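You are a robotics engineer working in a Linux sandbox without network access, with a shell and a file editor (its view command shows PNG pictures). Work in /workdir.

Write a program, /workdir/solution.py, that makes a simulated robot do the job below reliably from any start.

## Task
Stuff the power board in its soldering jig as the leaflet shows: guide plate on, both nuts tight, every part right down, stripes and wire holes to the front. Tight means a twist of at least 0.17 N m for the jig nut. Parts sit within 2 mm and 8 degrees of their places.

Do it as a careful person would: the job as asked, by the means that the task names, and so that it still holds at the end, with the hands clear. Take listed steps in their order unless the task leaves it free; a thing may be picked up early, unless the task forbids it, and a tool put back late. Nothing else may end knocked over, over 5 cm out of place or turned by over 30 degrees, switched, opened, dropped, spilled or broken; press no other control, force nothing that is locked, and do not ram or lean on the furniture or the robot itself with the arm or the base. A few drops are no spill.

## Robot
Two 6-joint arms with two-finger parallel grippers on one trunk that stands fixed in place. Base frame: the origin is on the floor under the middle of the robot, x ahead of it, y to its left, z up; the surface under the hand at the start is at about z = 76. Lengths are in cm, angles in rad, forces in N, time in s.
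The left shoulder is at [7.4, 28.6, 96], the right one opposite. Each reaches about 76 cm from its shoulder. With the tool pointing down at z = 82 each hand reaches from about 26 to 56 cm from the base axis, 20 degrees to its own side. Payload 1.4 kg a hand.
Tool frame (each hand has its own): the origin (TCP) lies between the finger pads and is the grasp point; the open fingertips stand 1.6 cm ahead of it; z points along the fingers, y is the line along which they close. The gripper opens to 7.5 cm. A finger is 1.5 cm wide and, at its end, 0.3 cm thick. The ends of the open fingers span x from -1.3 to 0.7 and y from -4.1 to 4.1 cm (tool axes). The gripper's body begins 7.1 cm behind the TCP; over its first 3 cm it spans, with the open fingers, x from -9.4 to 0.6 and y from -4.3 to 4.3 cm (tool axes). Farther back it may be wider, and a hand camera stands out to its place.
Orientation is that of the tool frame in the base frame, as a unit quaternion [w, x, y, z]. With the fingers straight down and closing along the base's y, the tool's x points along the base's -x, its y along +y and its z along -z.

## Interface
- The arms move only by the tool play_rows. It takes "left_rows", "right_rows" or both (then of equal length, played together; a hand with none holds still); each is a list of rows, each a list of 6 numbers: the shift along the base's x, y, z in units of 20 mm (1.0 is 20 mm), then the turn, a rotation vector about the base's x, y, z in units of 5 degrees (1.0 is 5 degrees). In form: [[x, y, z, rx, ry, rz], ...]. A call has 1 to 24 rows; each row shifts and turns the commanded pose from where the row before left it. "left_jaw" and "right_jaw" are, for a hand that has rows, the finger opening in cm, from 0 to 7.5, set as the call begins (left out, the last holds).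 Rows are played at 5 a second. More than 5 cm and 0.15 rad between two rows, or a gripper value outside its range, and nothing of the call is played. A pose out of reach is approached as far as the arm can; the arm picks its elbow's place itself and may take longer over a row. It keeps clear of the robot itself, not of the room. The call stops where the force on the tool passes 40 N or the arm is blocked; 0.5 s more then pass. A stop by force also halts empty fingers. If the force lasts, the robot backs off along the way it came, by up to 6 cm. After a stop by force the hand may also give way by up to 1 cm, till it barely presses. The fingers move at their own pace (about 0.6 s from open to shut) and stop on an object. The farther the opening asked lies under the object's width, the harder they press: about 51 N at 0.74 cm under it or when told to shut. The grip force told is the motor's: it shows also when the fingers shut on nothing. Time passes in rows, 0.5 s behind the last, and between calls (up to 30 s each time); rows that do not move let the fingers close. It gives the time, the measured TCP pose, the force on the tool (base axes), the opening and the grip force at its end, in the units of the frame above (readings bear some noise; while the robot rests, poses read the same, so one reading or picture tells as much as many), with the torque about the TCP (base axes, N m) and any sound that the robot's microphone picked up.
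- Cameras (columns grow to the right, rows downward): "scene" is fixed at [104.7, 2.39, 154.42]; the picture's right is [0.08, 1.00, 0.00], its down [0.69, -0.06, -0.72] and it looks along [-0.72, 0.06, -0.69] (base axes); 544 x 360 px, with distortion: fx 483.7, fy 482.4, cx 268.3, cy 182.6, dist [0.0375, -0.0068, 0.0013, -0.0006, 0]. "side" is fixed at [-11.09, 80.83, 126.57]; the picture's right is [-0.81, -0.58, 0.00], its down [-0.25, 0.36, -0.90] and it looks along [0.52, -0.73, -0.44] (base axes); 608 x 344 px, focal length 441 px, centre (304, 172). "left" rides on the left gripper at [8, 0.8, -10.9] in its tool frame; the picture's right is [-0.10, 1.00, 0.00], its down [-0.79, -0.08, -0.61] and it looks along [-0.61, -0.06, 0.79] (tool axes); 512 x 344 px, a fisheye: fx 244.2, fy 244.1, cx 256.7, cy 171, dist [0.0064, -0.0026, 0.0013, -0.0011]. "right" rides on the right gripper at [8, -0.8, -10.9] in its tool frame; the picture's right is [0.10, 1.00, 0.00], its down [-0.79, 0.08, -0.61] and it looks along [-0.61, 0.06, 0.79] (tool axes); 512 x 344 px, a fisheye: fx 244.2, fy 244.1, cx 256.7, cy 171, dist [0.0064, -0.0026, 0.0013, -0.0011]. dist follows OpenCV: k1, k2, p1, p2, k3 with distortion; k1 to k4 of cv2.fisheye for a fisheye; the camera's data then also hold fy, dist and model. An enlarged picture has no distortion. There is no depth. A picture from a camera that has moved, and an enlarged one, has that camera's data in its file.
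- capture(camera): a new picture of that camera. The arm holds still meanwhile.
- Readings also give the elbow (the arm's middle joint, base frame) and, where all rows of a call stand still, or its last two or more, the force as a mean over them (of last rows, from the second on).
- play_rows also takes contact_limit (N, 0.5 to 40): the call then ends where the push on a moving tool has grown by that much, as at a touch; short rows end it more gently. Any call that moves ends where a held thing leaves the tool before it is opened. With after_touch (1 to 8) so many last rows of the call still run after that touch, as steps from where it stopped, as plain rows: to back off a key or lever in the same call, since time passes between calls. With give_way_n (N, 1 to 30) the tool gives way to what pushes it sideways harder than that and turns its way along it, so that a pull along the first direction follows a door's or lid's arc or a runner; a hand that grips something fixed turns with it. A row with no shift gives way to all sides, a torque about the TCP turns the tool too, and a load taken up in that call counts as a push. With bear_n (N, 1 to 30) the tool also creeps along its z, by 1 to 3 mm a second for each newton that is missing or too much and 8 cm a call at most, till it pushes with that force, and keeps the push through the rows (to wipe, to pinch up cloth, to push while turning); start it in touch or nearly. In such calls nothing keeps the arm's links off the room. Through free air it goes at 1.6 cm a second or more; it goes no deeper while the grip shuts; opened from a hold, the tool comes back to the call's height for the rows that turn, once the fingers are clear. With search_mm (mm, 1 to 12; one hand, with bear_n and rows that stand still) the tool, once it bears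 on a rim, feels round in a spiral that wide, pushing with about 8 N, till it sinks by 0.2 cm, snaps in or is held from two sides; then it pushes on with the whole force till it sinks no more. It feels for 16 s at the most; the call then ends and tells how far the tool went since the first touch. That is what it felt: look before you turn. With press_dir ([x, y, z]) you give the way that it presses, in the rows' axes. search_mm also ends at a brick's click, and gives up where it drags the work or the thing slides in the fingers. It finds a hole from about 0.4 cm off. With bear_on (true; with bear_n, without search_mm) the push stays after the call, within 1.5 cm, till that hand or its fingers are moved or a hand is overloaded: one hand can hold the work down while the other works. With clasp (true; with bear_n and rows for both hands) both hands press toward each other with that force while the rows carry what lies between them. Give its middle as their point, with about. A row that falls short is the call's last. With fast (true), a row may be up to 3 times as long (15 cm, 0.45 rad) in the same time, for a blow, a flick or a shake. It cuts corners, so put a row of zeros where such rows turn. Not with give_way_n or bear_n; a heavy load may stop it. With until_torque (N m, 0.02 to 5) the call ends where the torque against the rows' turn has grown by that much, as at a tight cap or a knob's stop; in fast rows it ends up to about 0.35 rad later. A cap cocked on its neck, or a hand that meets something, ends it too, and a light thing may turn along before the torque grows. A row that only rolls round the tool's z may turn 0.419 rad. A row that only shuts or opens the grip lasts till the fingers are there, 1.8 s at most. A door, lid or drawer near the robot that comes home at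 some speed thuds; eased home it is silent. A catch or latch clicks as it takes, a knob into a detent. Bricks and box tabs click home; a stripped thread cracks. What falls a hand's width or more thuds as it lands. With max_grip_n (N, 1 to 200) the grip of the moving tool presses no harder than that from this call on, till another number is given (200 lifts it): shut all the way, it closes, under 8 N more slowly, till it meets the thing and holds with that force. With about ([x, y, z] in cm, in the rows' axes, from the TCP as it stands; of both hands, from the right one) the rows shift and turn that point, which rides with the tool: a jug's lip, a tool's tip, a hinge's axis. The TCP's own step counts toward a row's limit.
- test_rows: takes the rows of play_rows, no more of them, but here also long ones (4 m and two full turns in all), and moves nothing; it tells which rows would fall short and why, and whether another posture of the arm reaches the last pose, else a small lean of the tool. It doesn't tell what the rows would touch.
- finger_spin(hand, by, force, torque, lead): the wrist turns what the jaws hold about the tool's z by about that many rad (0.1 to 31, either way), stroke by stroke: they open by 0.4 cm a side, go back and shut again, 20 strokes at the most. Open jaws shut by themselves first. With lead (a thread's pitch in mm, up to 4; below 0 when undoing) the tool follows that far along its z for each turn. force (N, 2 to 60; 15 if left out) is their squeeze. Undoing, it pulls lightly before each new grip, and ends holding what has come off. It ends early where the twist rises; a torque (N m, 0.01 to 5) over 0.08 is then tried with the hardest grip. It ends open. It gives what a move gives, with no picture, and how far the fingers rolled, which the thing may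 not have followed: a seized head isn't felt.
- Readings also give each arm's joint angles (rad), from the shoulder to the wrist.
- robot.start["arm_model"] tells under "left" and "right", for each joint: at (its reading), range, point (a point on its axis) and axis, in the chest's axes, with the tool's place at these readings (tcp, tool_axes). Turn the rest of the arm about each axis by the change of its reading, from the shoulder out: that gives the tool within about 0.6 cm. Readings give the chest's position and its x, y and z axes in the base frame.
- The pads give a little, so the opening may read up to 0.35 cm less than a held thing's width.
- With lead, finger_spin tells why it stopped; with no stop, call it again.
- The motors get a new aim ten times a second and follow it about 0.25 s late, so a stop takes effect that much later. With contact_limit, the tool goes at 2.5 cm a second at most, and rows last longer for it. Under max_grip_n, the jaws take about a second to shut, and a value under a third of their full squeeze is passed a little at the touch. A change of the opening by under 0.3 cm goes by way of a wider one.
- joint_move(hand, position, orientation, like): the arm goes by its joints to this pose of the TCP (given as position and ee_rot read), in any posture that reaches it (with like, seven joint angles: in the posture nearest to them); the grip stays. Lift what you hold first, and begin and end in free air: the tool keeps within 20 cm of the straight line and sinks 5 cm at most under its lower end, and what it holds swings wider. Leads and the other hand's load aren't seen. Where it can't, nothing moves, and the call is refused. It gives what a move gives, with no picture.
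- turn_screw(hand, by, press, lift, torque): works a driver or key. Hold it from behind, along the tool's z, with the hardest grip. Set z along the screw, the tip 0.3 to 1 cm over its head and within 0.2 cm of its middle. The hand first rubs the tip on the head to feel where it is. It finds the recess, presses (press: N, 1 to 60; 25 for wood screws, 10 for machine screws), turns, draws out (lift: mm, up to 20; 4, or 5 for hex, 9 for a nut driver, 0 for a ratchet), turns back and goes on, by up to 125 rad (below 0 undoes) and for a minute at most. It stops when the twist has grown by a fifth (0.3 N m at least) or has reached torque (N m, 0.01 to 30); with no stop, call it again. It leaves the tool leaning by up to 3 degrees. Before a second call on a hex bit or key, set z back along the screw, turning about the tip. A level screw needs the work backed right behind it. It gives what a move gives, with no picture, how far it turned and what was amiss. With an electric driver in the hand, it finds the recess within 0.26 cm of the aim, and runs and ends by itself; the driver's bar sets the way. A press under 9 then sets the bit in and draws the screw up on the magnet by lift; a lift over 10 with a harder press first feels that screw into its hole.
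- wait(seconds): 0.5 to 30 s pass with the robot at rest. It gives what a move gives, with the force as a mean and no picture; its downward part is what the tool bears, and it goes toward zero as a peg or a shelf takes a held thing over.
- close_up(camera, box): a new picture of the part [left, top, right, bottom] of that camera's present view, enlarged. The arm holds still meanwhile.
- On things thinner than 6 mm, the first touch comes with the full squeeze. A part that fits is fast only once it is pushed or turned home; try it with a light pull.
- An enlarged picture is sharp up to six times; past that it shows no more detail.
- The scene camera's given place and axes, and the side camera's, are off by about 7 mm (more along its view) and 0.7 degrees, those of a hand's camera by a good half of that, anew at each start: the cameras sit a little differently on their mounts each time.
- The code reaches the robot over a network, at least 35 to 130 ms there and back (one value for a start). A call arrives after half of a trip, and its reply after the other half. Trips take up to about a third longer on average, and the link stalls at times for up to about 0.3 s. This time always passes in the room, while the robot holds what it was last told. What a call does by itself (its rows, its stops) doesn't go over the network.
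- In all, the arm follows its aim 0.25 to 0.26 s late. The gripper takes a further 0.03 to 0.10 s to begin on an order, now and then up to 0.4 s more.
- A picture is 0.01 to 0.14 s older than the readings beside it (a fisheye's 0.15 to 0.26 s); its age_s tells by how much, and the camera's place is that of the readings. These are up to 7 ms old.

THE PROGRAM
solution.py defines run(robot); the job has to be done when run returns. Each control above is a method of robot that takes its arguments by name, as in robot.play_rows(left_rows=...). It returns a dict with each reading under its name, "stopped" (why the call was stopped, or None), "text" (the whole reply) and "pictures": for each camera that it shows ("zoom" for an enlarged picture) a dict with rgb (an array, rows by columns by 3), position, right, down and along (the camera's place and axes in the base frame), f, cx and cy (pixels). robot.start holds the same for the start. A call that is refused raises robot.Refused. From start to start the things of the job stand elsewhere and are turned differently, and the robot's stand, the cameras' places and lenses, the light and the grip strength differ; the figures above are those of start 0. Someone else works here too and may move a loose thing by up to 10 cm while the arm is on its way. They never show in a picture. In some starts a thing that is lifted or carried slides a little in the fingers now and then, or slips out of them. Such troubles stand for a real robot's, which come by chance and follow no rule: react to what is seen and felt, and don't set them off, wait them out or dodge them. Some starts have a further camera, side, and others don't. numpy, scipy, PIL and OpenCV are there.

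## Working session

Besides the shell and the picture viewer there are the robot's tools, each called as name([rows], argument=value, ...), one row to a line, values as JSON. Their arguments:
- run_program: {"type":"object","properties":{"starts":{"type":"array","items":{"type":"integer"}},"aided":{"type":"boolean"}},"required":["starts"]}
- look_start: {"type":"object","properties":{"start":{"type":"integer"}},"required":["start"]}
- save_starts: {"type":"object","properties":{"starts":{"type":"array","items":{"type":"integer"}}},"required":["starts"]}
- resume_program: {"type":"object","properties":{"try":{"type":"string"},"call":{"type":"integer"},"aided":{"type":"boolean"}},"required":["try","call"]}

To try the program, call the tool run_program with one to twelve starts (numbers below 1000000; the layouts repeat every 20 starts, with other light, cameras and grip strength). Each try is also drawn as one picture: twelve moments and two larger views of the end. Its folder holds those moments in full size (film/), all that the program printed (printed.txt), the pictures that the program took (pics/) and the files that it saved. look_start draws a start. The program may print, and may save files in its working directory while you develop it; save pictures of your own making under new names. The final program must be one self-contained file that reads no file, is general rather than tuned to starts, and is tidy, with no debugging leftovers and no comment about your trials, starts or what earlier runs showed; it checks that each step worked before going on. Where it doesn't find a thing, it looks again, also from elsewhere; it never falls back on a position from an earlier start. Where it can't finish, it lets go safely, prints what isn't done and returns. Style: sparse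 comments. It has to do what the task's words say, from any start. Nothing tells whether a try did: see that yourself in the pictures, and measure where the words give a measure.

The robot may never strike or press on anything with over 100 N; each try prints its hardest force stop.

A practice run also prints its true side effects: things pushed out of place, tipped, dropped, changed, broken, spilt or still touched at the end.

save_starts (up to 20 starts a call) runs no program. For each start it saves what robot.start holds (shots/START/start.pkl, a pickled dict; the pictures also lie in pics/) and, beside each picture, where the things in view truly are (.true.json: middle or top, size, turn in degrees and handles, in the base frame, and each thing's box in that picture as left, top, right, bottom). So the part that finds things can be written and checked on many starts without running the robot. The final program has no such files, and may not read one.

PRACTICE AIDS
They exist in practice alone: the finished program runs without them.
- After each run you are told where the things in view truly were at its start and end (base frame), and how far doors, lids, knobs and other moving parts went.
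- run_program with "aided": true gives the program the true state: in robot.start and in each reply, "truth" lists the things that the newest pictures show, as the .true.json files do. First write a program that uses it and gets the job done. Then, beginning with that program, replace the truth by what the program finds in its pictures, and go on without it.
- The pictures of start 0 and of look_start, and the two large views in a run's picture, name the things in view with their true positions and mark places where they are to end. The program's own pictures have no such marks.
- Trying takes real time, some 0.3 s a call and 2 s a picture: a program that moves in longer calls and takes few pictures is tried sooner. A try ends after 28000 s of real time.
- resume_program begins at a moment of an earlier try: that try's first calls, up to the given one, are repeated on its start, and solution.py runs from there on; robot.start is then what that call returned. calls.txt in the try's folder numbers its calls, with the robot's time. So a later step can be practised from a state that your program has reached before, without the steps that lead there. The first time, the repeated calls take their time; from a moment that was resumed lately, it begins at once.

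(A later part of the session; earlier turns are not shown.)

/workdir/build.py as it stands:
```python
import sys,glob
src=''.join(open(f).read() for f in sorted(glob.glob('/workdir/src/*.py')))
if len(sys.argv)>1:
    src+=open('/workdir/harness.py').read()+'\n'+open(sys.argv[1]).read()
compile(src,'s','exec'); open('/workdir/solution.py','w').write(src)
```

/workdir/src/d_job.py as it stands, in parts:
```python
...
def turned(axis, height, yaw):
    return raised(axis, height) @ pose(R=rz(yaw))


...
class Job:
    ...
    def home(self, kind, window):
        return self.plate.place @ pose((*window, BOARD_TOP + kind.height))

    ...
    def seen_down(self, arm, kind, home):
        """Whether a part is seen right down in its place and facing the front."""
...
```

```bash
cd /workdir && sed -n 1,330p src/d_job.py
```

```text
BENCH = 78.0
FAIR = np.array([0.12, 0.12, 0.2, 1.0, 1.0, 1.0])
LEANS = range(12, 52, 3)
STATIONS = [(44, 10, 90.5), (44, 18, 92), (44, 26, 90.5), (38, 13, 90), (37, 27, 91), (44, 35, 91), (50, 20, 91),
            (40, 3, 91), (31, 18, 91), (50, 28, 90)]
# For each attempt at a window: the aim's shift to the back, a round part's turn, and whether to change the leading corner.
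ATTEMPTS = [(0, 0, False), (0, 0, False), (0, 0, True), (-0.15, -3, False), (0.15, 3, False), (-0.15, 3, True),
            (0.15, -3, True), (-0.3, 3, False), (0.3, -3, False), (0, 0, False)]
# The wrist's reading in N m that shows a nut to be tight. Friction makes up at most 0.2 of it.
TIGHT = 0.4


def tipped(home, corner, inward, height, rise):
    """A thing over its place, with one bottom corner low and drawn inward, and the far sides risen."""
    shift = np.r_[-np.sign(corner[:2]) * inward, height]
    slope = rise / (2 * corner[:2])
    return home @ pose(corner + shift, rot([-slope[1], slope[0], 0])) @ pose(-corner)


def shake(T, across, down):
    """Steps that push a thing down and to all sides in turn."""
    return [(T, (across * x, across * y, -down), 2) for x, y in ((1, 0), (0, 1), (-1, 0), (0, -1), (1, 0), (0, 0))]


def turned(axis, height, yaw):
    return raised(axis, height) @ pose(R=rz(yaw))


def within(values, limits):
    return bool((np.abs(values) < limits).all())


class Job:
    def __init__(self, robot):
        self.arms = self.left, self.right = Arm(robot, "left"), Arm(robot, "right")
        self.jig, self.board, self.plate = Jig(), Board(), Plate()
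        self.datum, self.clear = self.jig, BENCH + 6
        self.wanted = {NUT.name: len(STUDS), **{name: len(windows) for name, windows in WINDOWS.items()}}
        self.loose, self.missed, self.nutted = [], [], set()

    # Getting about

    def aloft(self, arm, T):
        """A pose of the tool, raised till the hand and its load clear everything on the bench."""
        return raised(T, max(0, self.clear + (arm.load.hang if arm.load else 2) - T[2, 3]))

    def move(self, arm, goal, step, **options):
        for _ in range(2):
            way = [goal] if apart(goal, arm.tool) < 2 else [self.aloft(arm, arm.tool), self.aloft(arm, goal), goal]
            if arm.go(*way, step=step if len(way) > 1 else 1.2, **options):
                return
        raise Trouble("the %s arm's way is blocked" % arm.side)

    def parked(self, arm):
        return arm.way * arm.tool[1, 3] > 41 and arm.tool[0, 3] < 30

    def park(self, arm):
        if not self.parked(arm):
            self.move(arm, pose((26, arm.way * 44, 95), DOWN), 4.5)

    def travel(self, arm, goal, **options):
        self.park(self.right if arm is self.left else self.left)
        self.move(arm, goal, 3.0, **options)

    def lookout(self, arm, x, y, z, yaw=0.0, jaw=7.5):
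        """Brings the hand over a place, leaning out as far as its reach needs."""
        for lean in range(0, 46, 3):
            T = pose((x, y, z), rz(yaw) @ ry(-lean) @ DOWN)
            if arm.reaches(T, 0.96):
                return self.travel(arm, self.aloft(arm, T), jaw=None if arm.load else jaw)

    # Finding things

    def learn(self, arm):
        for x, y, jaw in ((38, 18, 4.5), (40, 10, 3.0), (36, 26, 5.0), (42, 18, 3.5)):
            self.lookout(arm, x, arm.way * y, 94, jaw=jaw)
            if arm.learn_camera():
                return
        raise Trouble("can't make out the %s hand's fingers" % arm.side)

    def level_by(self, arm, view, seen):
        """Corrects the arm's tilt by a thing that lies level, and gives that thing's place."""
        if seen is None or tilt_of(inv(view.world) @ seen) > 10:
            return None
        arm.observe(view, seen, levelled(inv(view.world) @ seen), (9, 9, 9, 0.001, 0.001, 1))
        return levelled(inv(view.world) @ seen)

    def search(self, thing, yaws=np.arange(0, 360, 4)):
        arm = self.left
        stations = [(38, 18), (38, 36), (38, 2), (30, 26), (30, 8), (42, 48), (44, 26)]
        for x, y in sorted(stations, key=lambda s: norm(arm.tool[:2, 3] - s)):
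            self.lookout(arm, x, y, 94)
            view = arm.look()
            seen = thing.seek(view, np.array([x + 5, y, BENCH]), 24, yaws)
            if seen is not None and tilt_of(inv(view.world) @ seen) < 12:
                thing.place = levelled(inv(view.world) @ seen)
                return
        raise Trouble("can't find the " + thing.name)

    def anchor(self, arm, view, slack=0.6, seek=True):
        """Corrects the arm's pose by the jig, or by the guide plate once that is on."""
        T = self.datum.place
        seen = self.datum.match(view, view.world @ T, slack, slack < 0.7) if slack < 2 else None
        if seen is None and seek:
            seen = self.datum.seek(view, T[:3, 3], 2 * slack + 1, yaw_of(T) + np.arange(-12, 13, 3))
        if seen is None or not seek and view.points < 100:
            return False
        place = levelled(inv(view.world) @ seen)
        if arm.calibrated and slack > 2 and apart(place, T) > 1.5:
            self.datum.place = raised(place, T[2, 3] - place[2, 3])
            raise Trouble("the jig has moved")
        arm.observe(view, seen, T)
        return True

    def calibrate(self, arm, looks=4):
        """Looks at the jig from several sides."""
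        done = 0
        for x, y, z, yaw in ((-7, 6, 11, 0), (-6, -3, 9, 0), (-2, 9, 8, -30), (-9, 1, 8, 20), (-3, 4, 13, 0), (-8, 9, 14, 0)):
            self.lookout(arm, *self.datum.place[:3, 3] + (x, arm.way * y, z), arm.way * yaw)
            view = arm.look()
            if arm.load:
                arm.load.hide(view, arm.eye @ arm.local)
            done += self.anchor(arm, view, (5, 1.5, 0.8)[min(done, 2)])
            if done == looks:
                break
        if done < looks / 2:
            raise Trouble("lost sight of the jig")
        arm.calibrated = True

    def hide_nearer(self, view, T):
        """Leaves out of a view the things that stand nearer to the camera than a place."""
        eye = inv(view.world)[:3, 3]
        limit = norm(T[:2, 3] - eye[:2]) - 1
        for piece in self.loose:
            if piece.sure and norm(piece.place[:2, 3] - eye[:2]) < limit and apart(piece.place, T) > 2.5:
                piece.hide(view, view.world @ piece.place)
        for x, y, w, h, top in self.plate.blocks if self.datum is self.plate else ():
            if norm(apply(self.plate.place, (x, y, 0))[:2] - eye[:2]) < limit:
                view.hide(view.world @ self.plate.place, np.vstack([corners(x, y, w, h, 0), corners(x, y, w, h, top)]), 2)

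    def spot(self, view, kind, x, y, radius):
        """The loose small things of a kind that a view shows near a point."""
        plate, pieces = self.plate.place, []
        for T in view.scan(kind, np.array([x, y, plate[2, 3] + kind.rests]), radius, yaw_of(plate) + kind.yaws)[:8]:
            seen = kind.match(view, view.world @ T, 0.4)
            if seen is not None and not inside(*gap(plate, inv(view.world) @ seen)[:2], 0, 0, 30, 17):
                pieces.append(kind.piece(view, seen))
        return pieces

    def pieces(self, kind, among=None):
        return [piece for piece in (self.loose if among is None else among) if piece.name == kind.name]

    def doubts(self, piece):
        return (not piece.sure) + sum(apart(piece.place, other.place) < 1.5 for other in self.pieces(piece, self.missed))

    def note(self, piece):
        """Of the things seen at one place, keeps the best seen."""
        rivals = [other for other in self.loose if apart(piece.place, other.place) < 1.8]
        if all(piece.merit > other.merit for other in rivals):
            self.loose = [other for other in self.loose if other not in rivals] + [piece]

    def take_stock(self, kind):
        """Looks over the bench till it knows of enough loose things of a kind, and notes the others on its way."""
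        missed = [piece for piece in self.pieces(kind, self.missed) if piece.sure]
        likely = missed[-1].place[:2, 3] if missed else apply(self.plate.place, kind.likely)[:2]
        stations = [(arm, (x, arm.way * y, z)) for arm in self.arms for x, y, z in STATIONS]
        for looked, (arm, station) in enumerate(sorted(stations, key=lambda s: norm(likely - s[1][:2]))):
            if sum(looked > 3 or not self.doubts(piece) for piece in self.pieces(kind)) >= self.wanted[kind.name]:
                return
            self.lookout(arm, *station)
            view = arm.look()
            self.anchor(arm, view, seek=False)
            for other in [NUT] + PARTS:
                for piece in self.spot(view, other, *station[:2], 15) if self.wanted[other.name] else ():
                    self.note(piece)
        if not self.pieces(kind):
            raise Trouble("can't find a " + kind.name)

    def sight_large(self, arm, thing, box=Arm.MIDDLE, leeway=1.5):
        view, before = arm.look(box), thing.place
        seen = thing.match(view, view.world @ before, 0.8)
        if seen is None:
            seen = thing.seek(view, before[:3, 3], 14, np.arange(0, 360, 4))
        thing.place = self.level_by(arm, view, seen)
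        if thing.place is None or norm(gap(before, thing.place)[:3]) > leeway:
            raise Trouble("the %s isn't where it was" % thing.name)

    def sight_small(self, arm, piece):
        view = arm.look(Arm.MIDDLE)
        self.anchor(arm, view, seek=False)
        self.hide_nearer(view, piece.place)
        for height in (0, 0.6, -0.6):
            seen = piece.match(view, view.world @ raised(piece.place, height), 0.5)
            if seen is not None:
                return [piece.piece(view, seen).place]
        return [other.place for other in self.spot(view, piece, *piece.place[:2, 3], 1.5)[:1]]

    def locate(self, arm, piece, grasp):
        """Looks at a small thing from over it till two looks agree."""
        places = []
        for height in (3.0, 1.6, 2.4, 3.8, 2.0):
            self.travel(arm, raised(piece.place, height) @ grasp, jaw=piece.length + 3)
            for place in self.sight_small(arm, piece):
                piece.place = place if not places else piece.place
                if any(within(offset(other, place), (0.3, 0.35, 0.3, 1, 1, 5)) for other in places):
                    piece.place = place
                    return
                places.append(place)
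            if height < 3 and not places:
                break
        self.missed.append(piece)
        raise Trouble("a %s isn't where it was" % piece.name)

    # Handling

    def close_on(self, arm, thing, grasp):
        """Goes down round a thing, grips it and lifts it."""
        small, goal, wide = isinstance(thing, Block), thing.place @ grasp, arm.opening
        arm.go(goal, step=0.6)
        arm.settle(goal, FAIR, PAD)
        if not arm.near(goal, 3.5 * FAIR, PAD):
            raise Trouble("the hand didn't get round the " + thing.name)
        local = inv(arm.tool) @ thing.place
        arm.grip(0)
        if not -0.45 < arm.opening - thing.length < (0.15 if small else 0.3):
            arm.grip(wide)
            raise Trouble("the fingers missed the " + thing.name)
        if small:
            # The pads centre a small thing, and turn it till its ends lie flat on them.
            local[:3, 3] = (inv(arm.tool) @ thing.place)[:3, 3]
            skew = np.cross(local[:3, 0], grasp[0, :3])
            skew -= thing.round_ * (skew @ local[:3, 2]) * local[:3, 2]
            local = pose(local[:3, 3] * (1, 0, 1), rot(skew) @ local[:3, :3])
        arm.load, arm.local, arm.gripped, arm.span = thing, local, local, arm.opening
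        arm.go(self.aloft(arm, arm.tool), step=1.5)
        if small:
            self.check_load(arm, arm.look(Arm.NEAR))

    def pick_large(self, arm, thing):
        if thing.place is None:
            self.search(thing)
        for height in (5.0, 2.2):
            self.travel(arm, raised(thing.place, height) @ thing.grasp, jaw=thing.length + 2)
            self.sight_large(arm, thing)
        self.close_on(arm, thing, thing.grasp)

    def pick_small(self, arm, piece, lean):
        self.loose.remove(piece)
        self.locate(arm, piece, piece.pinch(lean))
        self.close_on(arm, piece, piece.pinch(lean))

    def check_load(self, arm, view):
        if isinstance(arm.load, Block):
            self.hide_nearer(view, arm.tool @ arm.local)
        seen = arm.load.match_held(view, arm.eye @ arm.local, arm.eye @ arm.gripped)
        if seen is not None:
            arm.local = inv(arm.eye) @ seen
        arm.load.hide(view, arm.eye @ arm.local)

    def glance(self, arm):
        """Looks how the load sits in the hand, and where the hand is over the jig."""
        view = arm.look(Arm.MIDDLE if isinstance(arm.load, Block) else Arm.WIDE)
        self.check_load(arm, view)
        return self.anchor(arm, view)

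    def line_up(self, arm, landing, height, tolerance, point=(0, 0, 0)):
        """Brings the held thing to where a dip by this height lands a point of it within these cm and degrees."""
        above = self.aloft(arm, landing @ inv(arm.local))
        self.travel(arm, above)
        if not self.glance(arm):
            self.travel(arm, pose(-5 * levelled(landing)[:3, 1]) @ above)
            if not self.glance(arm):
                self.calibrate(arm, 1)
            self.travel(arm, above)
        for attempt in range(4):
            goal, spot = arm.over(landing @ inv(arm.local), height), apply(arm.local, point)
            if attempt == 0:
                arm.go(goal, step=0.8)
            elif arm.near(goal, 1.4 * np.array(tolerance), spot, arc=True):
                return
            arm.settle(goal, np.array(tolerance), spot, arc=True)
            self.glance(arm)

    def lift(self, arm, height):
        arm.go(raised(arm.tool, height), step=0.8)

    def let_go(self, arm, play, height):
        arm.load = None
        arm.go(arm.tool, free=False, rest=0)
        arm.grip(arm.opening + play)
        self.lift(arm, height)

    def put_back(self):
        for arm in self.arms:
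            if arm.load:
                thing, T = arm.load, arm.load.place
                self.travel(arm, self.aloft(arm, T @ inv(arm.local)))
                arm.go(raised(T, 0.8) @ inv(arm.local), step=1.2)
                arm.bear([(T, (0, 0, 0), 3), (T, (0, 0, -2.5), 3)])
                self.let_go(arm, 2.0, 3)

    def persist(self, step, *args):
        """Tries a step again where it goes wrong."""
        for left in range(5, -1, -1):
            try:
                self.put_back()
                return step(*args)
            except Trouble as trouble:
                if not left:
                    raise
                print("Trying again:", trouble)

    def withdraw(self):
        self.put_back()
        for arm in self.arms:
            self.park(arm)

    # The board and the guide plate

    def survey(self):
        self.learn(self.right)
        self.learn(self.left)
        self.search(self.jig, np.arange(-150, -29, 4))
        self.lookout(self.left, *self.jig.place[:2, 3] - (7, 0), 92)
        self.sight_large(self.left, self.jig, Arm.WIDE, 8)
        self.clear = self.jig.place[2, 3] + 4.2
        self.calibrate(self.left)
```

```bash
cd /workdir && sed -n 330,610p src/d_job.py; echo ------; cat harness.py; echo -----; cat x6.py; ls runs | tail -20
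```

```text
    def seat_board(self):
        arm, corner, home = self.left, np.array([-10, -6.5, -0.16]), raised(self.jig.place, -0.4)
        self.pick_large(arm, self.board)
        for _ in range(3):
            self.line_up(arm, tipped(home, corner, 0.22, 0.5, 0.65), 0.6, (0.1, 0.1, 0.25, 0.5, 0.8, 0.4))
            arm.dip(1.3)
            arm.bear([(tipped(home, corner, 0.1, -0.05, 0.65), (0, 0, -2), 2), (tipped(home, corner, 0, 0, 0.5), (-3, -3, -2), 4),
                      (home, (-3, -3, -4), 5), (home, (0, 0, -5), 3)])
            self.glance(arm)
            if within(arm.held_off(home), (0.2, 0.2, 0.25, 1.0, 0.5, 0.8)):
                return self.let_go(arm, 2.0, 5)
            self.lift(arm, 1.5)
        raise Trouble("the board won't go down into the jig")

    def fit_plate(self):
        arm, plate, home = self.left, self.plate, raised(self.jig.place, 0.33)
        self.pick_large(arm, plate)
        for _ in range(4):
            self.line_up(arm, raised(home, 2.0), 1.0, (0.06, 0.06, 0.25, 0.4, 0.8, 0.25))
            arm.dip(1.9)
            if arm.held_off(home)[2] > 1.2:
                arm.bear(shake(raised(home, 1.4), 1.5, 1.5))
            for _ in range(3):
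                if 0.2 < arm.held_off(home)[2] < 1.5:
                    arm.bear([(raised(home, max(0, arm.held_off(home)[2] - 1.2)), (0, 0, 0), 3)] + shake(home, 2, 3))
            self.glance(arm)
            if within(arm.held_off(home), (0.25, 0.25, 0.3, 1.0, 0.8, 1.0)):
                break
            arm.go(raised(arm.tool, 3 - arm.held_off(home)[2]), step=0.6)
        else:
            raise Trouble("the guide plate won't go down over the studs")
        self.let_go(arm, 2.0, 5)
        plate.place = home
        self.sight_large(arm, plate)
        plate.blocks.append((*SINK, 2.6 + BOARD_TOP))
        self.datum = plate

    # The nuts

    def turning_room(self, axis):
        """The arm, lean and range of yaws that make the longest stroke about a stud."""
        best = (0,)
        for arm, lean in itertools.product(self.arms, (10, 18, 25)):
            def fits(yaw):
                return all(arm.reaches(turned(axis, z, yaw) @ NUT.pinch(lean), 0.94) for z in (1.2, 3.0))

            ends = [list(itertools.takewhile(fits, range(0, end, step))) for end, step in ((96, 5), (-130, -5))]
            if ends[0] and ends[0][-1] - ends[1][-1] - 2 * lean > best[0]:
                best = (ends[0][-1] - ends[1][-1] - 2 * lean, arm, lean, ends[0][-1], ends[1][-1])
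        if best[0] <= 0:
            raise Trouble("a stud is out of reach")
        return best[1:]

    def start_nut(self, axis, arm, lean, first, last):
        """Sets a nut on a stud and turns it till a light pull doesn't lift it."""
        self.take_stock(NUT)
        self.pick_small(arm, min(self.pieces(NUT), key=lambda piece: (self.doubts(piece), apart(piece.place, axis))), lean)
        start = min(first - 10, last + 120)
        for _ in range(6):
            self.line_up(arm, turned(axis, 2.6, start), 0.6, (0.05, 0.05, 0.25, 1.0, 1.0, 4.0))
            arm.dip(1.4)
            arm.bear(shake(turned(axis, 2.1, start), 1.5, 3))
            arm.bear([(turned(axis, 2.1, yaw), (0, 0, -3), 1) for yaw in np.linspace(start, last, 12)])
            arm.bear([(turned(axis, 2.1, last), (0, 0, 4), 4)])
            if within(arm.held_off(turned(axis, 2.0, last))[:3], (0.45, 0.45, 0.35)):
                arm.bear([(turned(axis, 2.1, last), (0, 0, 0), 3)])
                arm.load = None
                return
            arm.go(turned(axis, 3.3, last) @ inv(arm.local), step=0.6)
        raise Trouble("the nut won't start on its stud")

    def regrip(self, axis, height, arm, lean, first):
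        """Opens the hand and swings it back round a nut. Gives the nut's height, or None if it isn't seen."""
        grasp = NUT.pinch(lean)
        arm.grip(NUT.length + 3.2, rows=2)
        now = yaw_of(inv(axis) @ arm.tool @ inv(grasp))
        swing = [(turned(axis, height + 0.9, yaw), (0, 0, 0), 1) for yaw in np.linspace(now, first, int(abs(first - now) / 22) + 2)]
        arm.bear(swing + [(turned(axis, height, first), (0, 0, 0), 2)], local=inv(grasp), free=True, fast=True)
        view = arm.look(Arm.MIDDLE)
        self.anchor(arm, view)
        seen = NUT.height_on(view, axis, height)
        arm.settle(turned(axis, (seen or height) - 0.05, first) @ grasp, np.array([0.2, 0.2, 0.15, 2, 2, 4]), PAD, tries=3)
        return seen

    def twist(self, arm, axis, angle, step, pause=0, **options):
        """Turns the hand clockwise about a stud, and gives how far it went."""
        before, local = arm.tool, inv(arm.tool) @ axis
        yaws = np.r_[[0] * pause, np.linspace(0, -angle, int(angle / step) + 2)]
        arm.bear([(turned(axis, 0, yaw), (0, 0, 0), 1) for yaw in yaws], local=local, **options)
        return (90 - yaw_of(arm.tool @ inv(before))) % 360 - 90

    def firm_stroke(self, arm, axis, angle):
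        """Turns a nut with a firm grip, and tells whether it has stood a twist that makes it tight."""
        arm.grip(NUT.length - 0.65)
        for _ in range(8):
            if angle < 8 or arm.squeeze < 10:
                break
            angle -= self.twist(arm, axis, min(angle, 85), 5, 3, until_torque=0.25)
            if arm.reply["stopped"] and arm.squeeze > 10:
                angle -= self.twist(arm, axis, 3.5, 1.5, rest=2)
            if arm.torque > TIGHT and arm.squeeze > 10:
                return True
        return False

    def tighten(self, stud, axis, arm, lean, first, last):
        """Runs a nut down with a light grip and tightens it with a firm one."""
        height, stroke, lost, tight = 2.0, first - last, 0, False
        if apart(arm.tool, axis) > 2 or arm.tool[2, 3] > axis[2, 3] + 4:
            self.travel(arm, turned(axis, 4.0, first) @ NUT.pinch(lean), jaw=NUT.length + 2)
        for _ in range(45):
            seen = self.regrip(axis, height, arm, lean, first)
            height = seen or height
            after = max(height - PITCH * stroke / 360, TIGHT_NUT_TOP)
            if seen and after > TIGHT_NUT_TOP + 0.06:
                arm.grip(NUT.length - 0.3, rows=2)
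                self.twist(arm, axis, stroke, 16, fast=True)
            elif self.firm_stroke(arm, axis, stroke):
                after, tight = height, height < TIGHT_NUT_TOP + 0.15
            height, lost = after, 0 if seen or arm.squeeze > 10 else lost + 1
            if lost == 3:
                self.nutted.discard(stud)
            if tight or lost == 3:
                break
        self.let_go(arm, 2.0, 3)
        if not tight:
            raise Trouble("a nut won't go tight")

    def fit_nut(self, stud):
        for arm in self.arms:
            if not arm.calibrated:
                self.calibrate(arm)
        axis = self.plate.place @ pose((*stud, 0))
        room = self.turning_room(axis)
        if stud not in self.nutted:
            self.wanted[NUT.name] = len(STUDS) - len(self.nutted)
            self.start_nut(axis, *room)
            self.nutted.add(stud)
            self.wanted[NUT.name] -= 1
        self.tighten(stud, axis, *room)

    # The parts

    def home(self, kind, window):
        return self.plate.place @ pose((*window, BOARD_TOP + kind.height))

    def least_lean(self, arm, kind, *places):
        for lean in LEANS:
            grasps, stretch = [T @ kind.pinch(lean) for T in places], 0.962 if lean < 39 else 0.978
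            if all(arm.reaches(T, stretch) and arm.reaches(raised(T, self.clear + kind.hang - T[2, 3])) for T in grasps):
                return lean
        return np.inf

    def best_way(self, kind, home):
        """The lean, the arm and the piece that take a loose part to its place with the least stretching."""
        ways = [(self.least_lean(arm, kind, piece.place, home), arm, piece) for arm in self.arms for piece in self.pieces(kind)]
        way = min(ways, key=lambda way: way[0] + 0.25 * self.least_lean(way[1], kind, home) + 20 * self.doubts(way[2]))
        if np.isinf(way[0]):
            self.missed += self.pieces(kind)
            self.loose = [piece for piece in self.loose if piece.name != kind.name]
            raise Trouble("no arm reaches both a %s and its window" % kind.name)
        return way

    def lower_in(self, arm, aim, other_corner):
        """Lowers the tipped part into its window, draws its lowest corner into the window's corner and rights it.
        Tells whether it felt the part go right down."""
        part = arm.load
        half = np.array([part.length, part.width]) * (0.354 if part.round_ else 0.5)
        rise = min(0.3, 0.36 * half.min())
        # The front corner leads, unless tipping forward would take the camera down to the plate's level.
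        front = tipped(aim, np.r_[-arm.way * half[0], -half[1], -part.height], 0, 1.5, rise) @ inv(arm.local) @ inv(arm.eye)
        low = front[2, 3] < self.plate.place[2, 3] + 1.8
        toward = np.array([-arm.way, 1 if low != other_corner else -1])
        corner = np.r_[toward * half, -part.height]

        def step(T, rows, *push):
            return T, np.multiply(push or 0, (*toward, -1)), rows

        def at(inward, height):
            return tipped(aim, corner, inward, height, rise)

        def level():
            return arm.held_off(aim, corner)[2]

        self.line_up(arm, at(0, 1.1), 0.45, (0.12, 0.12, 0.25, 1.5, 1.5, 0.6), corner)
        for _ in range(3):
            if level() > 1.25:
                arm.dip(level() - 1.08, free=True)
        arm.creep([step(at(0.22, min(0.8, level() - 0.1)), 2), step(at(0.22, 0.55 - rise), 2)], corner)
        for down in (1, 2):
            if level() > 0.85 - rise:
                arm.creep([step(at(0.22, 0.55 - rise), 3, 0, 0, down)], corner)
        if level() > 0.85:
            return False
        z = min(level(), 0.85 - rise) - 0.1
        arm.creep([step(at((-0.1, 0.22), z), 3, 2.5, 0, 0.7), step(at(-0.1, z - 0.05), 3, 0.8, 2.5, 0.7),
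                   step(at((-0.2, -0.1), z - 0.07), 2, 2.5, 1.2, 0.7)], corner)
        arm.bear([step(at(0, z), 1, 2, 2, 1.5), step(raised(aim, 0.35), 5, 1.5, 1.5, 2)], corner)
        arm.creep([step(raised(aim, -0.1), 3, 1, 1, 4), step(raised(aim, -0.2), 2, 0, 0, 5)], corner)
        # Fingers that reach deep come to rest on the plate. The part then sinks the rest of its way when let go.
        limit = np.clip(arm.fingertip_depth() - part.height - BOARD_TOP + 0.05, 0.25, 0.48)
        if abs(level() - limit) < 0.12:
            self.glance(arm)
        return within(arm.held_off(aim, corner)[:3], (0.45, 0.5, 0.6)) and level() < limit

    def insert(self, arm, home):
        """Tells whether it felt the held part go right down into its window."""
        for attempt, (shift, turn, other_corner) in enumerate(ATTEMPTS):
            try:
                if attempt:
                    self.lift(arm, 1.5)
                if self.lower_in(arm, home @ pose((0, shift, 0.1), rz(turn * arm.load.round_)), other_corner):
                    return True
            except Slip:
                if norm(apply(arm.tool, PAD) - home[:3, 3]) > 1.5:
                    raise
                break
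            except Trouble:
                if attempt == len(ATTEMPTS) - 1:
                    raise
        return False

    def seen_down(self, arm, kind, home):
        """Whether a part is seen right down in its place and facing the front."""
        for attempt in range(2):
            if attempt:
                self.lift(arm, 2.5)
            view = arm.look(Arm.MIDDLE)
            self.anchor(arm, view)
            self.hide_nearer(view, home)
            seen = kind.match_sunk(view, view.world @ home)
            if seen is not None and within(offset(home, inv(view.world) @ seen), (0.25, 0.35, 0.27, 5, 5, 5)):
                return True
        return False

    def fit_part(self, kind, window):
        self.take_stock(kind)
        lean, arm, piece = self.best_way(kind, self.home(kind, window))
        self.pick_small(arm, piece, lean)
        felt = 0
        for attempt in range(4):
            if attempt:
                piece.place = raised(self.home(kind, window), 0.3)
                self.travel(arm, raised(piece.place, 1.6) @ piece.pinch(lean), jaw=kind.length + 1.2)
                self.close_on(arm, piece, piece.pinch(lean))
            felt += self.insert(arm, self.home(kind, window) @ pose((0, kind.bias(lean), 0)))
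            self.let_go(arm, 0.8, 2.5)
            if self.seen_down(arm, kind, self.home(kind, window)) or felt == 3:
                self.plate.blocks.append((*window, kind.length, kind.width, BOARD_TOP + kind.height))
                self.wanted[kind.name] -= 1
                return
        raise Defeat("a %s won't go right down in its window" % kind.name)

    def steps(self):
        return ([("finding the jig", self.survey), ("board", self.seat_board), ("guide plate", self.fit_plate)]
                + [("nut", self.fit_nut, stud) for stud in STUDS]
                + [(kind.name, self.fit_part, kind, window) for kind in PARTS for window in WINDOWS[kind.name]])


def run(robot):
    job = Job(robot)
    steps = job.steps()
    failures = (Trouble, Defeat, robot.Refused, np.linalg.LinAlgError)
    try:
        while steps:
            job.persist(*steps[0][1:])
            steps.pop(0)
    except failures as failure:
        print("Stopped:", failure)
    try:
        job.withdraw()
    except failures as failure:
        print("The hands may not be clear:", failure)
    print("Not done: " + ", ".join(step[0] for step in steps) if steps else "The board is stuffed.")
------


import pickle, time, traceback, sys
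np.set_printoptions(linewidth=200, suppress=True, precision=2)
class Dev:
    calls = 0; views = []; moves = []; clock = 0; n = 0; t0 = time.time(); infos = {}
def say(*a): print('[%d %.0fs]' % (Dev.calls, Dev.clock), *a, file=open('log.txt', 'a'))
def tell(*a): say(*a); print('[%d %.0fs]' % (Dev.calls, Dev.clock), *a)
def note(arm, word, home, corner):
    say(word, apply(inv(home) @ arm.tool @ arm.local, corner) - corner, arm.held_off(home), 'F', np.array(arm.reply[arm.side + '_ft_force']))
class Spy:
    def __init__(s, r): s._r = r; s.start = r.start; s.Refused = r.Refused
    def __getattr__(s, k):
        f = getattr(s._r, k)
        def g(**kw):
            r = f(**kw); Dev.calls += 1; Dev.clock = r.get('clock', Dev.clock)
            if 'truth' in r: Dev.truth = r['truth']
            if r.get('stopped') or k not in ('play_rows', 'close_up', 'capture') or 'bear_n' in kw or 'sound' in r['text'] or 'heard' in r['text']:
                say('CALL', k, {a: b for a, b in kw.items() if 'rows' not in a}, [l for l in r['text'].split('\n') if not l.startswith(('left_', 'right_', 'chest', 'clock', 'left j', 'right j'))])
            return r
        return g
def flush():
    for v in Dev.views:
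        im = v.rgb.copy()
        im[v.hidden > 0] = im[v.hidden > 0] * 0.8
        for T, e, share in v.marks:
            for u in v.project(T, e[:, :3]):
                if np.abs(u).max() < 3000: cv2.circle(im, (int(u[0] * 16), int(u[1] * 16)), 10, (255, 0, 255) if share > 0.6 else (255, 0, 0), -1, cv2.LINE_AA, 4)
        cv2.putText(im, '%d %s' % (v.call, ' '.join('%.2f' % m[2] for m in v.marks)), (4, 14), 0, 0.45, (255, 255, 0), 1)
        cv2.imwrite('o%04d.jpg' % v.call, im[:, :, ::-1])
        ok, png = cv2.imencode('.png', v.rgb)
        pickle.dump(dict(png=png, f=v.f, c=v.centre, world=v.world, marks=[(m[0], m[2]) for m in v.marks], **v.info), open('d%04d.pkl' % v.call, 'wb'))
    Dev.views = []
_look, _fit, _play = Arm.look, View.fit, Arm.play
def look(s, *a, **k):
    flush()
    v = _look(s, *a, **k); v.call = Dev.calls; v.marks = []
    job = Dev.job
    v.info = dict(side=s.side, eye=s.eye, tool=s.tool, opening=s.opening, grey=s.grey, q=s.q, load=s.load and s.load.name, local=s.local,
                  plate=job.plate.place, jig=job.jig.place, blocks=list(job.plate.blocks))
    Dev.views.append(v); return v
def fit(s, T, model, spread, reaches=(6, 3, 1.5), *a, **k):
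    T, share = _fit(s, T, model, spread, reaches, *a, **k)
    if reaches[-1] < 3 and reaches != (4, 2.5, 1.5, 1.5) and hasattr(s, 'marks'): s.marks.append((T, model(inv(T)[:3, 3]) if callable(model) else model, share))
    return T, share
def play(s, commands, *a, **k):
    q, c, b = s.q, s.command, s.band
    r = _play(s, commands, *a, **k)
    Dev.moves.append((Dev.calls, s.side, q, c, np.array(commands), s.q, b, k.get('free', True), s.tool, s.reply.get(s.side + '_ft_force') + s.reply[s.side + '_wrist_torque'] + s.reply[s.side + '_position'] + s.reply[s.side + '_joint angles'], sys._getframe(1).f_code.co_name))
    return r
Arm.look, View.fit, Arm.play = look, fit, play
def show(T): return np.r_[T[:3, 3], np.degrees(rotvec(T[:3, :3]))]
def trace(cls, name, fmt):
    f = getattr(cls, name)
    def g(s, *a, **k):
        n = Dev.calls; r = f(s, *a, **k); say(name, fmt(s, a, k, r, Dev.calls - n)); return r
    setattr(cls, name, g)
trace(Arm, 'settle', lambda s, a, k, r, n: (bool(s.near(*a[:3], k.get('arc', False))), n, s.miss(a[0], a[2], k.get('arc', False))[0]))
trace(Arm, 'go', lambda s, a, k, r, n: (s.side, a[-1][:3, 3], 'miss', s.miss(a[-1], (0, 0, 0))[0]))
trace(Arm, 'grip', lambda s, a, k, r, n: (a, s.opening, s.squeeze))
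trace(Arm, 'held_off', lambda s, a, k, r, n: r)
trace(Arm, 'dip', lambda s, a, k, r, n: a)
trace(Arm, 'creep', lambda s, a, k, r, n: (s.held_off(a[0][-1][0], a[1]), 'F', np.array(s.reply[s.side + '_ft_force'])))
trace(Arm, 'bear', lambda s, a, k, r, n: (len(a[0]), 'F', np.array(s.reply[s.side + '_ft_force']), 'Tz', s.torque, s.reply['stopped']))
trace(Job, 'sight_small', lambda s, a, k, r, n: (a[1].name, [offset(s.plate.place, T) for T in r]))
trace(Job, 'sight_large', lambda s, a, k, r, n: (a[1].name, offset(s.jig.place, a[1].place)))
trace(Job, 'take_stock', lambda s, a, k, r, n: n and [(p.name[:5], gap(s.plate.place, p.place)[:3]) for p in s.loose])
trace(Job, 'turning_room', lambda s, a, k, r, n: (r[0].side, r[1:]))
trace(Job, 'best_way', lambda s, a, k, r, n: (r[0], r[1].side, r[2].place[:3, 3]))
trace(Job, 'regrip', lambda s, a, k, r, n: r)
trace(Job, 'twist', lambda s, a, k, r, n: (a[2], r, a[0].torque, a[0].squeeze))
trace(Job, 'firm_stroke', lambda s, a, k, r, n: r)
trace(Job, 'lower_in', lambda s, a, k, r, n: (r, n, a[2]))
trace(Job, 'seen_down', lambda s, a, k, r, n: (r, n))
trace(Job, 'anchor', lambda s, a, k, r, n: r)
_observe, _check, _bfit = Arm.observe, Job.check_load, Block.fit
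def observe(s, view, *a, **k):
    T = s.tool; r = _observe(s, view, *a, **k); say('observe', s.side, -s.miss(T, (0, 0, 0))[0], view.points); return r
def check(s, arm, view):
    L = arm.local; _check(s, arm, view); say('load', arm.load.name, True, 'NOT SEEN' if L is arm.local else offset(arm.gripped, arm.local), '%.2f' % view.marks[-1][2], view.points)
def bfit(s, view, T, spread, sunk=0.0, prior=None, edges=None):
    r = _bfit(s, view, T, spread, sunk, prior, edges)
    if sunk: say('sunkfit', s.name, r is not None and offset(T, r), '%.2f' % view.share, view.points)
    return r
Arm.observe, Job.check_load, Block.fit = observe, check, bfit
def noisy(s, *a):
    Exception.__init__(s, *a); say('TROUBLE', *a)
Trouble.__init__ = noisy
def run(robot):
    robot = Spy(robot)
    Dev.job = job = Job(robot)
    Dev.robot = robot
    try:
        script(job)
    except Exception:
        traceback.print_exc(file=sys.stdout)
    flush()
    pickle.dump(Dev.moves, open('moves.pkl', 'wb'))
    tell('END wall %.0f' % (time.time() - Dev.t0))
-----
def script(job):
    out = []
    for i, step in enumerate(job.steps()):
        t, n = Dev.clock, Dev.calls
        say('STEP', step[0], step[2:][-1:])
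        try:
            job.persist(*step[1:])
        except (Trouble, Defeat, Dev.robot.Refused, np.linalg.LinAlgError) as e:
            tell('FAILED', step[0], e)
            break
        out.append('%s %d' % (step[0][:5], Dev.calls - n))
        if Dev.calls > 1300:
            tell('CUT SHORT')
            break
    print(', '.join(out))
    job.withdraw()
030_start38
030_start39
030_start40
030_start41
030_start42
030_start43
030_start44
030_start45
031_start46
031_start47
031_start48
031_start49
031_start50
031_start51
031_start52
031_start53
031_start54
031_start55
031_start56
031_start57
```

```bash
cd /workdir && ls runs/031_start51 | grep -v '^[do][0-9]' ; ls runs/031_start51/film; cat runs/031_start51/printed.txt; python -m pyflakes solution.py 2>&1 | head; grep -n "open(\|pickle\|imwrite\|time\." solution.py; awk 'length>130' solution.py | wc -l
```

```text
calls.txt
film
film.png
log.txt
moves.pkl
pics
printed.txt
solution.py
00_0s.png
01_38s.png
02_88s.png
03_129s.png
04_200s.png
05_281s.png
06_430s.png
07_592s.png
08_732s.png
09_857s.png
10_1056s.png
11_1224s.png
findi 18, board 21, guide 35, nut 178, nut 114, two-w 30, three 25, three 24, three 27, relay 25, relay 24, relay 35, relay 25, small 36, small 31, film  29, film  29, ring  23, trans 25, large 34, large 26
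[815 1224s] END wall 4910
python3.13: No module named pyflakes
1
```

View /workdir/runs/031_start51/film.png

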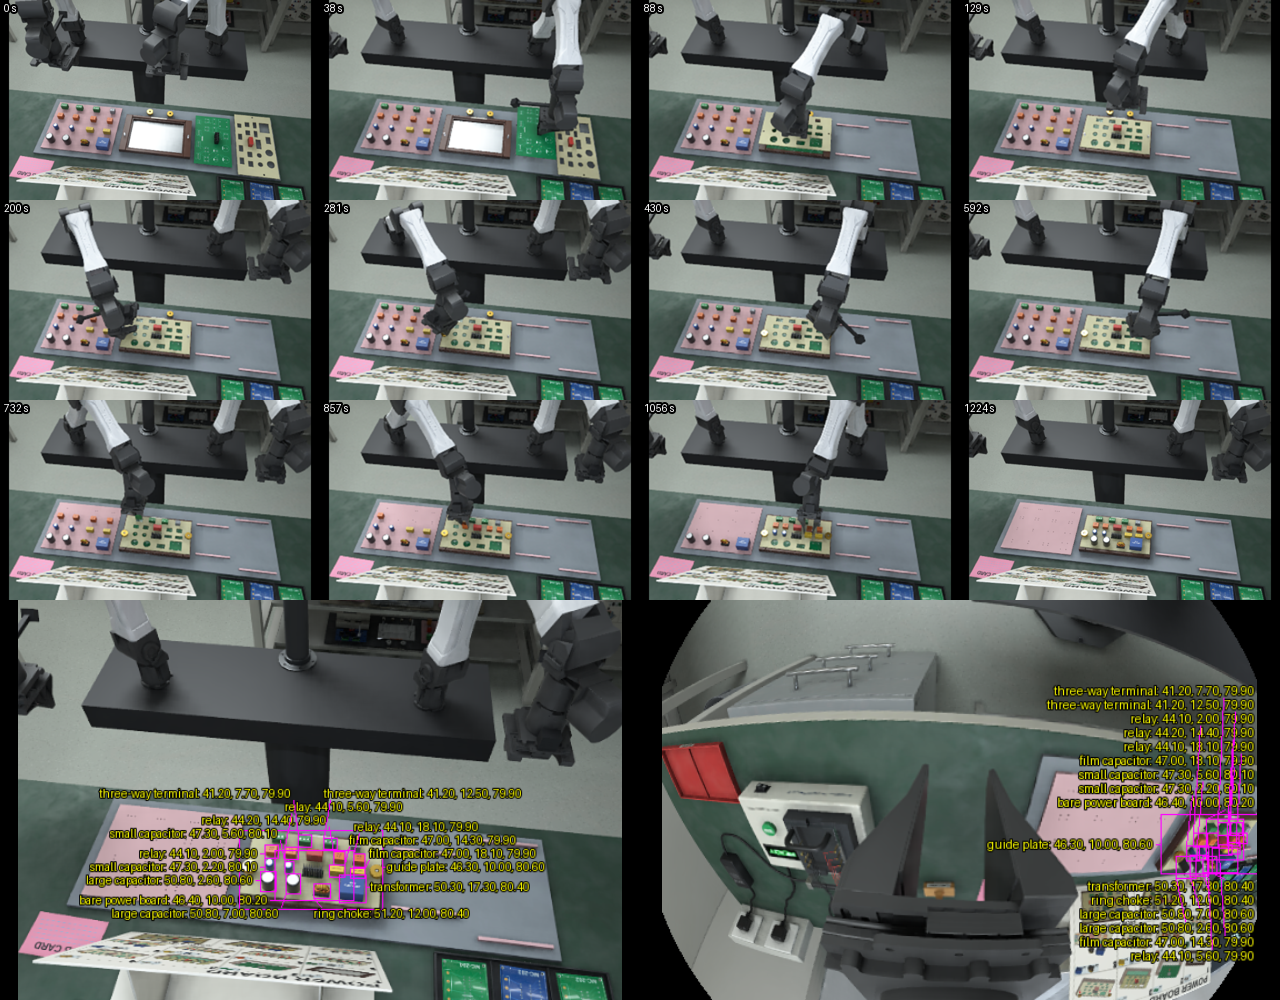

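```bash
cd /workdir && cat mock.py; awk 'length>130 {print NR": "$0}' solution.py; python - <<'E'
import ast,re
s=open('solution.py').read(); t=ast.parse(s)
names=set()
for n in ast.walk(t):
    if isinstance(n,(ast.FunctionDef,ast.ClassDef)): names.add(n.name)
    if isinstance(n,ast.Name) and isinstance(n.ctx,ast.Store): names.add(n.id)
    if isinstance(n,ast.Attribute) and isinstance(n.ctx,ast.Store): names.add(n.attr)
    if isinstance(n,ast.arg): names.add(n.arg)
for n in sorted(names):
    if len(re.findall(r'\b'+n+r'\b',s))<2: print('unused',n)
print([l for l in s.split('\n') if '#' in l])
E
```

```text
"""Ideal stand-in for the robot and the vision, to catch errors in the job's logic."""
import sys,os,pickle
os.makedirs('/tmp/mock',exist_ok=True); code=open('/workdir/solution.py').read(); os.chdir('/tmp/mock'); open('log.txt','w')
exec(compile(code,'/workdir/solution.py','exec'))
START=pickle.load(open('/workdir/shots/%s/start.pkl'%sys.argv[1],'rb')); DX=float(sys.argv[2]) if len(sys.argv)>2 else 0
TRUE={'transformer':[(52.4,-8.4)],'ring choke':[(52.4,-15.2)],'large capacitor':[(52.4,-21.6),(52.4,-27.6)],'small capacitor':[(47.2,-21.6),(47.2,-27.6)],
 'film capacitor':[(47,-8.4),(47,-14.8)],'relay':[(42.2,y) for y in (-8.4,-14.8,-21.6,-27.6)],'three-way terminal':[(37.6,y) for y in (-14.8,-21.6,-27.6)],'two-way terminal':[(37.6,-8.4)]}
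W=[[k,pose((x,y,77.5+SIZES[k][2]),rz(-90))] for k in TRUE for x,y in TRUE[k]]+[['nut',pose((35.8,y,78.2),rz(-90))] for y in (6,14)]
W+=[['jig',pose((46.4,10,79.37),rz(-90))],['board',pose((45.2,30.5,77.8))],['guide plate',pose((45.2,45.5,78.2))]]
for w in W: w[1][0,3]+=DX
Arm.BAND=Arm.BAND*1e-3; Arm.PLAY=Arm.PLAY*0; Arm.STIFFNESS=Arm.STIFFNESS*100; Arm.SCATTER=Arm.SCATTER*0.1
class Robot:
    class Refused(Exception): pass
    def __init__(s):
        s.start=START; chest=pose(START["chest position"], rot(rotvec(np.array(START["chest axes"]).T)))
        s.ch={a:Chain(START['arm_model'][a],chest) for a in('left','right')}; s.q={a:np.array(START[a+'_joint angles'])[Chain.JOINTS] for a in s.ch}
        s.w={a:7.5 for a in s.ch}; s.held={}; s.clock=0; s.turn=0
    def T(s,a): return s.ch[a].forward(s.q[a])[0]
    def reply(s):
        r=dict(clock=s.clock,stopped=None,text='')
        for a in s.ch: r.update({a+'_joint angles':list(np.insert(s.q[a],2,0)),a+'_grip_width':s.w[a],a+'_finger_force':30*(a in s.held),a+'_ft_force':[0,0,0],a+'_wrist_torque':[0,0,0.5 if a in s.held and s.held[a][0][0]=='nut' and s.held[a][0][1][2,3]<81.1 else 0.08],a+'_position':list(s.T(a)[:3,3])})
        return r
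    def play_rows(s,**k):
        for a in s.ch:
            if a+'_rows' not in k: continue
            rows=k[a+'_rows']; assert 1<=len(rows)<=24; s.clock+=len(rows)*0.2+0.6
            if a+'_jaw' in k:
                j=k[a+'_jaw']; s.held.pop(a,None); s.w[a]=j
                for w in W:
                    p,L={'board':((0,1.2,1.5),3.4),'guide plate':((0,-2,1.1),3.0),'jig':((0,0,-99),1)}.get(w[0]) or ((0,0,-0.6),SIZES[w[0]][0])
                    if norm(apply(w[1],p)-apply(s.T(a),PAD))<1.2 and j<L: s.held[a]=(w,inv(s.T(a))@w[1]); s.w[a]=L-0.05
            T=s.T(a)
            for r in rows:
                f=3 if k.get('fast') else 1; assert norm(r[:3])*2<=5*f and np.radians(norm(r[3:])*5)<=0.15*f
                T=pose(T[:3,3]+2*np.array(r[:3]),rot(np.radians(5*np.array(r[3:])))@T[:3,:3]); s.q[a]=s.ch[a].solve(T,s.q[a])
            if a in s.held:
                w,l=s.held[a]; w[1]=s.T(a)@l
                if w[0]=='nut' and k.get('until_torque') and w[1][2,3]<81.1: return dict(s.reply(),stopped='torque')
                if w[0]=='nut' and (k.get('fast') or k.get('until_torque')): w[1][2,3]=max(81.05,w[1][2,3]-0.15)
        return s.reply()
    def close_up(s,camera,box):
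        s.clock+=0.2; s.cam=camera
        return dict(pictures=dict(zoom=dict(rgb=np.full((64,64,3),100,np.uint8),f=30,cx=32,cy=32)),stopped=None,text='',clock=s.clock)
R=Robot()
def cam(): return getattr(Dev.job,R.cam).eye@inv(R.T(R.cam))
def nearest(name,view,T,d):
    view.covariance=np.diag([1e-4]*3+[1e-6]*3); view.points=199; view.share=1.0; view.marks.append((T,np.zeros((1,7)),1.0))
    c=[cam()@w[1] for w in W if w[0]==name and norm((cam()@w[1]-T)[:3,3])<d]
    if c and name=='nut': c=[pose(c[0][:3,3],T[:3,:3])]
    return c[0] if c else None
Large.match=lambda s,v,T,slack,level=False: nearest(s.name,v,T,2*slack+0.3)
Large.seek=lambda s,v,c,r,y: nearest(s.name,v,v.world@pose(c),r)
Block.fit=lambda s,v,T,spread,sunk=0,prior=None,edges=None: nearest(s.name,v,T,1.0)
def height_on(s,v,axis,guess):
    T=nearest(s.name,v,v.world@raised(axis,guess),1.0); return None if T is None else gap(axis,inv(v.world)@T)[2]
Knurled.height_on=height_on
for c in (Block,Terminal,Choke,Can,Knurled): c.marked=lambda *a: True
View.scan=lambda v,k,c,r,y: [w[1] for w in W if w[0]==k.name and norm(w[1][:2,3]-c[:2])<min(r,11)]
View.share_of=lambda *a: 1.0
def learn(s): s.grey=np.ones(3)*50; return True
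Arm.learn_camera=learn
if len(sys.argv)>3: exec(sys.argv[3])
run(R)
1421:         swing = [(turned(axis, height + 0.9, yaw), (0, 0, 0), 1) for yaw in np.linspace(now, first, int(abs(first - now) / 22) + 2)]
['# An edge model has a row for each point: place, tangent, and the sign of the step in brightness toward the', "# tangent's right as seen from the camera (0 if unknown). Outlines run so that their right is outward.", "# A sign of size COLOUR stands for a step in how much a pixel has of the thing's colour.", "# Colours relative to the fingers' grey: red against green, yellow against blue, brightness.", '# The inner edge, tip and outer edge of a finger in tool axes, y measured from its pad.', "# The kit. Each thing's axes: x along its length, -y to its front, z up.", "# Heights above the guide plate's top, once that is on.", '    # Spread of the errors in the readings: passing and lasting ones of the joints, of the stand, of the tool.', '    # Motion', '    # Sight', "# For each attempt at a window: the aim's shift to the back, a round part's turn, and whether to change the leading corner.", "# The wrist's reading in N m that shows a nut to be tight. Friction makes up at most 0.2 of it.", '    # Getting about', '    # Finding things', '    # Handling', '            # The pads centre a small thing, and turn it till its ends lie flat on them.', '    # The board and the guide plate', '    # The nuts', '    # The parts', "        # The front corner leads, unless tipping forward would take the camera down to the plate's level.", '        # Fingers that reach deep come to rest on the plate. The part then sinks the rest of its way when let go.']
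```

```bash
cd /workdir && cp -r src src_v10 && python - <<'E'
p='src/d_job.py'; s=open(p).read()
old='''        swing = [(turned(axis, height + 0.9, yaw), (0, 0, 0), 1) for yaw in np.linspace(now, first, int(abs(first - now) / 22) + 2)]
'''
new='''        yaws = np.linspace(now, first, int(abs(first - now) / 22) + 2)
        swing = [(turned(axis, height + 0.9, yaw), (0, 0, 0), 1) for yaw in yaws]
'''
assert old in s; s=s.replace(old,new)
old='''            if self.seen_down(arm, kind, self.home(kind, window)) or felt == 3:
                self.plate.blocks'''
new='''            seen = self.seen_down(arm, kind, self.home(kind, window))
            if felt == 3 and not seen:
                print("A %s feels right down, but the camera doesn't confirm it." % kind.name)
            if seen or felt == 3:
                self.plate.blocks'''
assert old in s; s=s.replace(old,new)
open(p,'w').write(s)
E
python build.py && time python mock.py 0 0 "
class Dev: pass
View.marks=[]
_i=Job.__init__
def _init(s,r): Dev.job=s; _i(s,r)
Job.__init__=_init
"; tail -20 solution.py
```

```text
The board is stuffed.
        return ([("finding the jig", self.survey), ("board", self.seat_board), ("guide plate", self.fit_plate)]
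                + [("nut", self.fit_nut, stud) for stud in STUDS]
                + [(kind.name, self.fit_part, kind, window) for kind in PARTS for window in WINDOWS[kind.name]])


def run(robot):
    job = Job(robot)
    steps = job.steps()
    failures = (Trouble, Defeat, robot.Refused, np.linalg.LinAlgError)
    try:
        while steps:
            job.persist(*steps[0][1:])
            steps.pop(0)
    except failures as failure:
        print("Stopped:", failure)
    try:
        job.withdraw()
    except failures as failure:
        print("The hands may not be clear:", failure)
    print("Not done: " + ", ".join(step[0] for step in steps) if steps else "The board is stuffed.")
real	0m12.667s
user	0m12.613s
sys	0m0.103s
```

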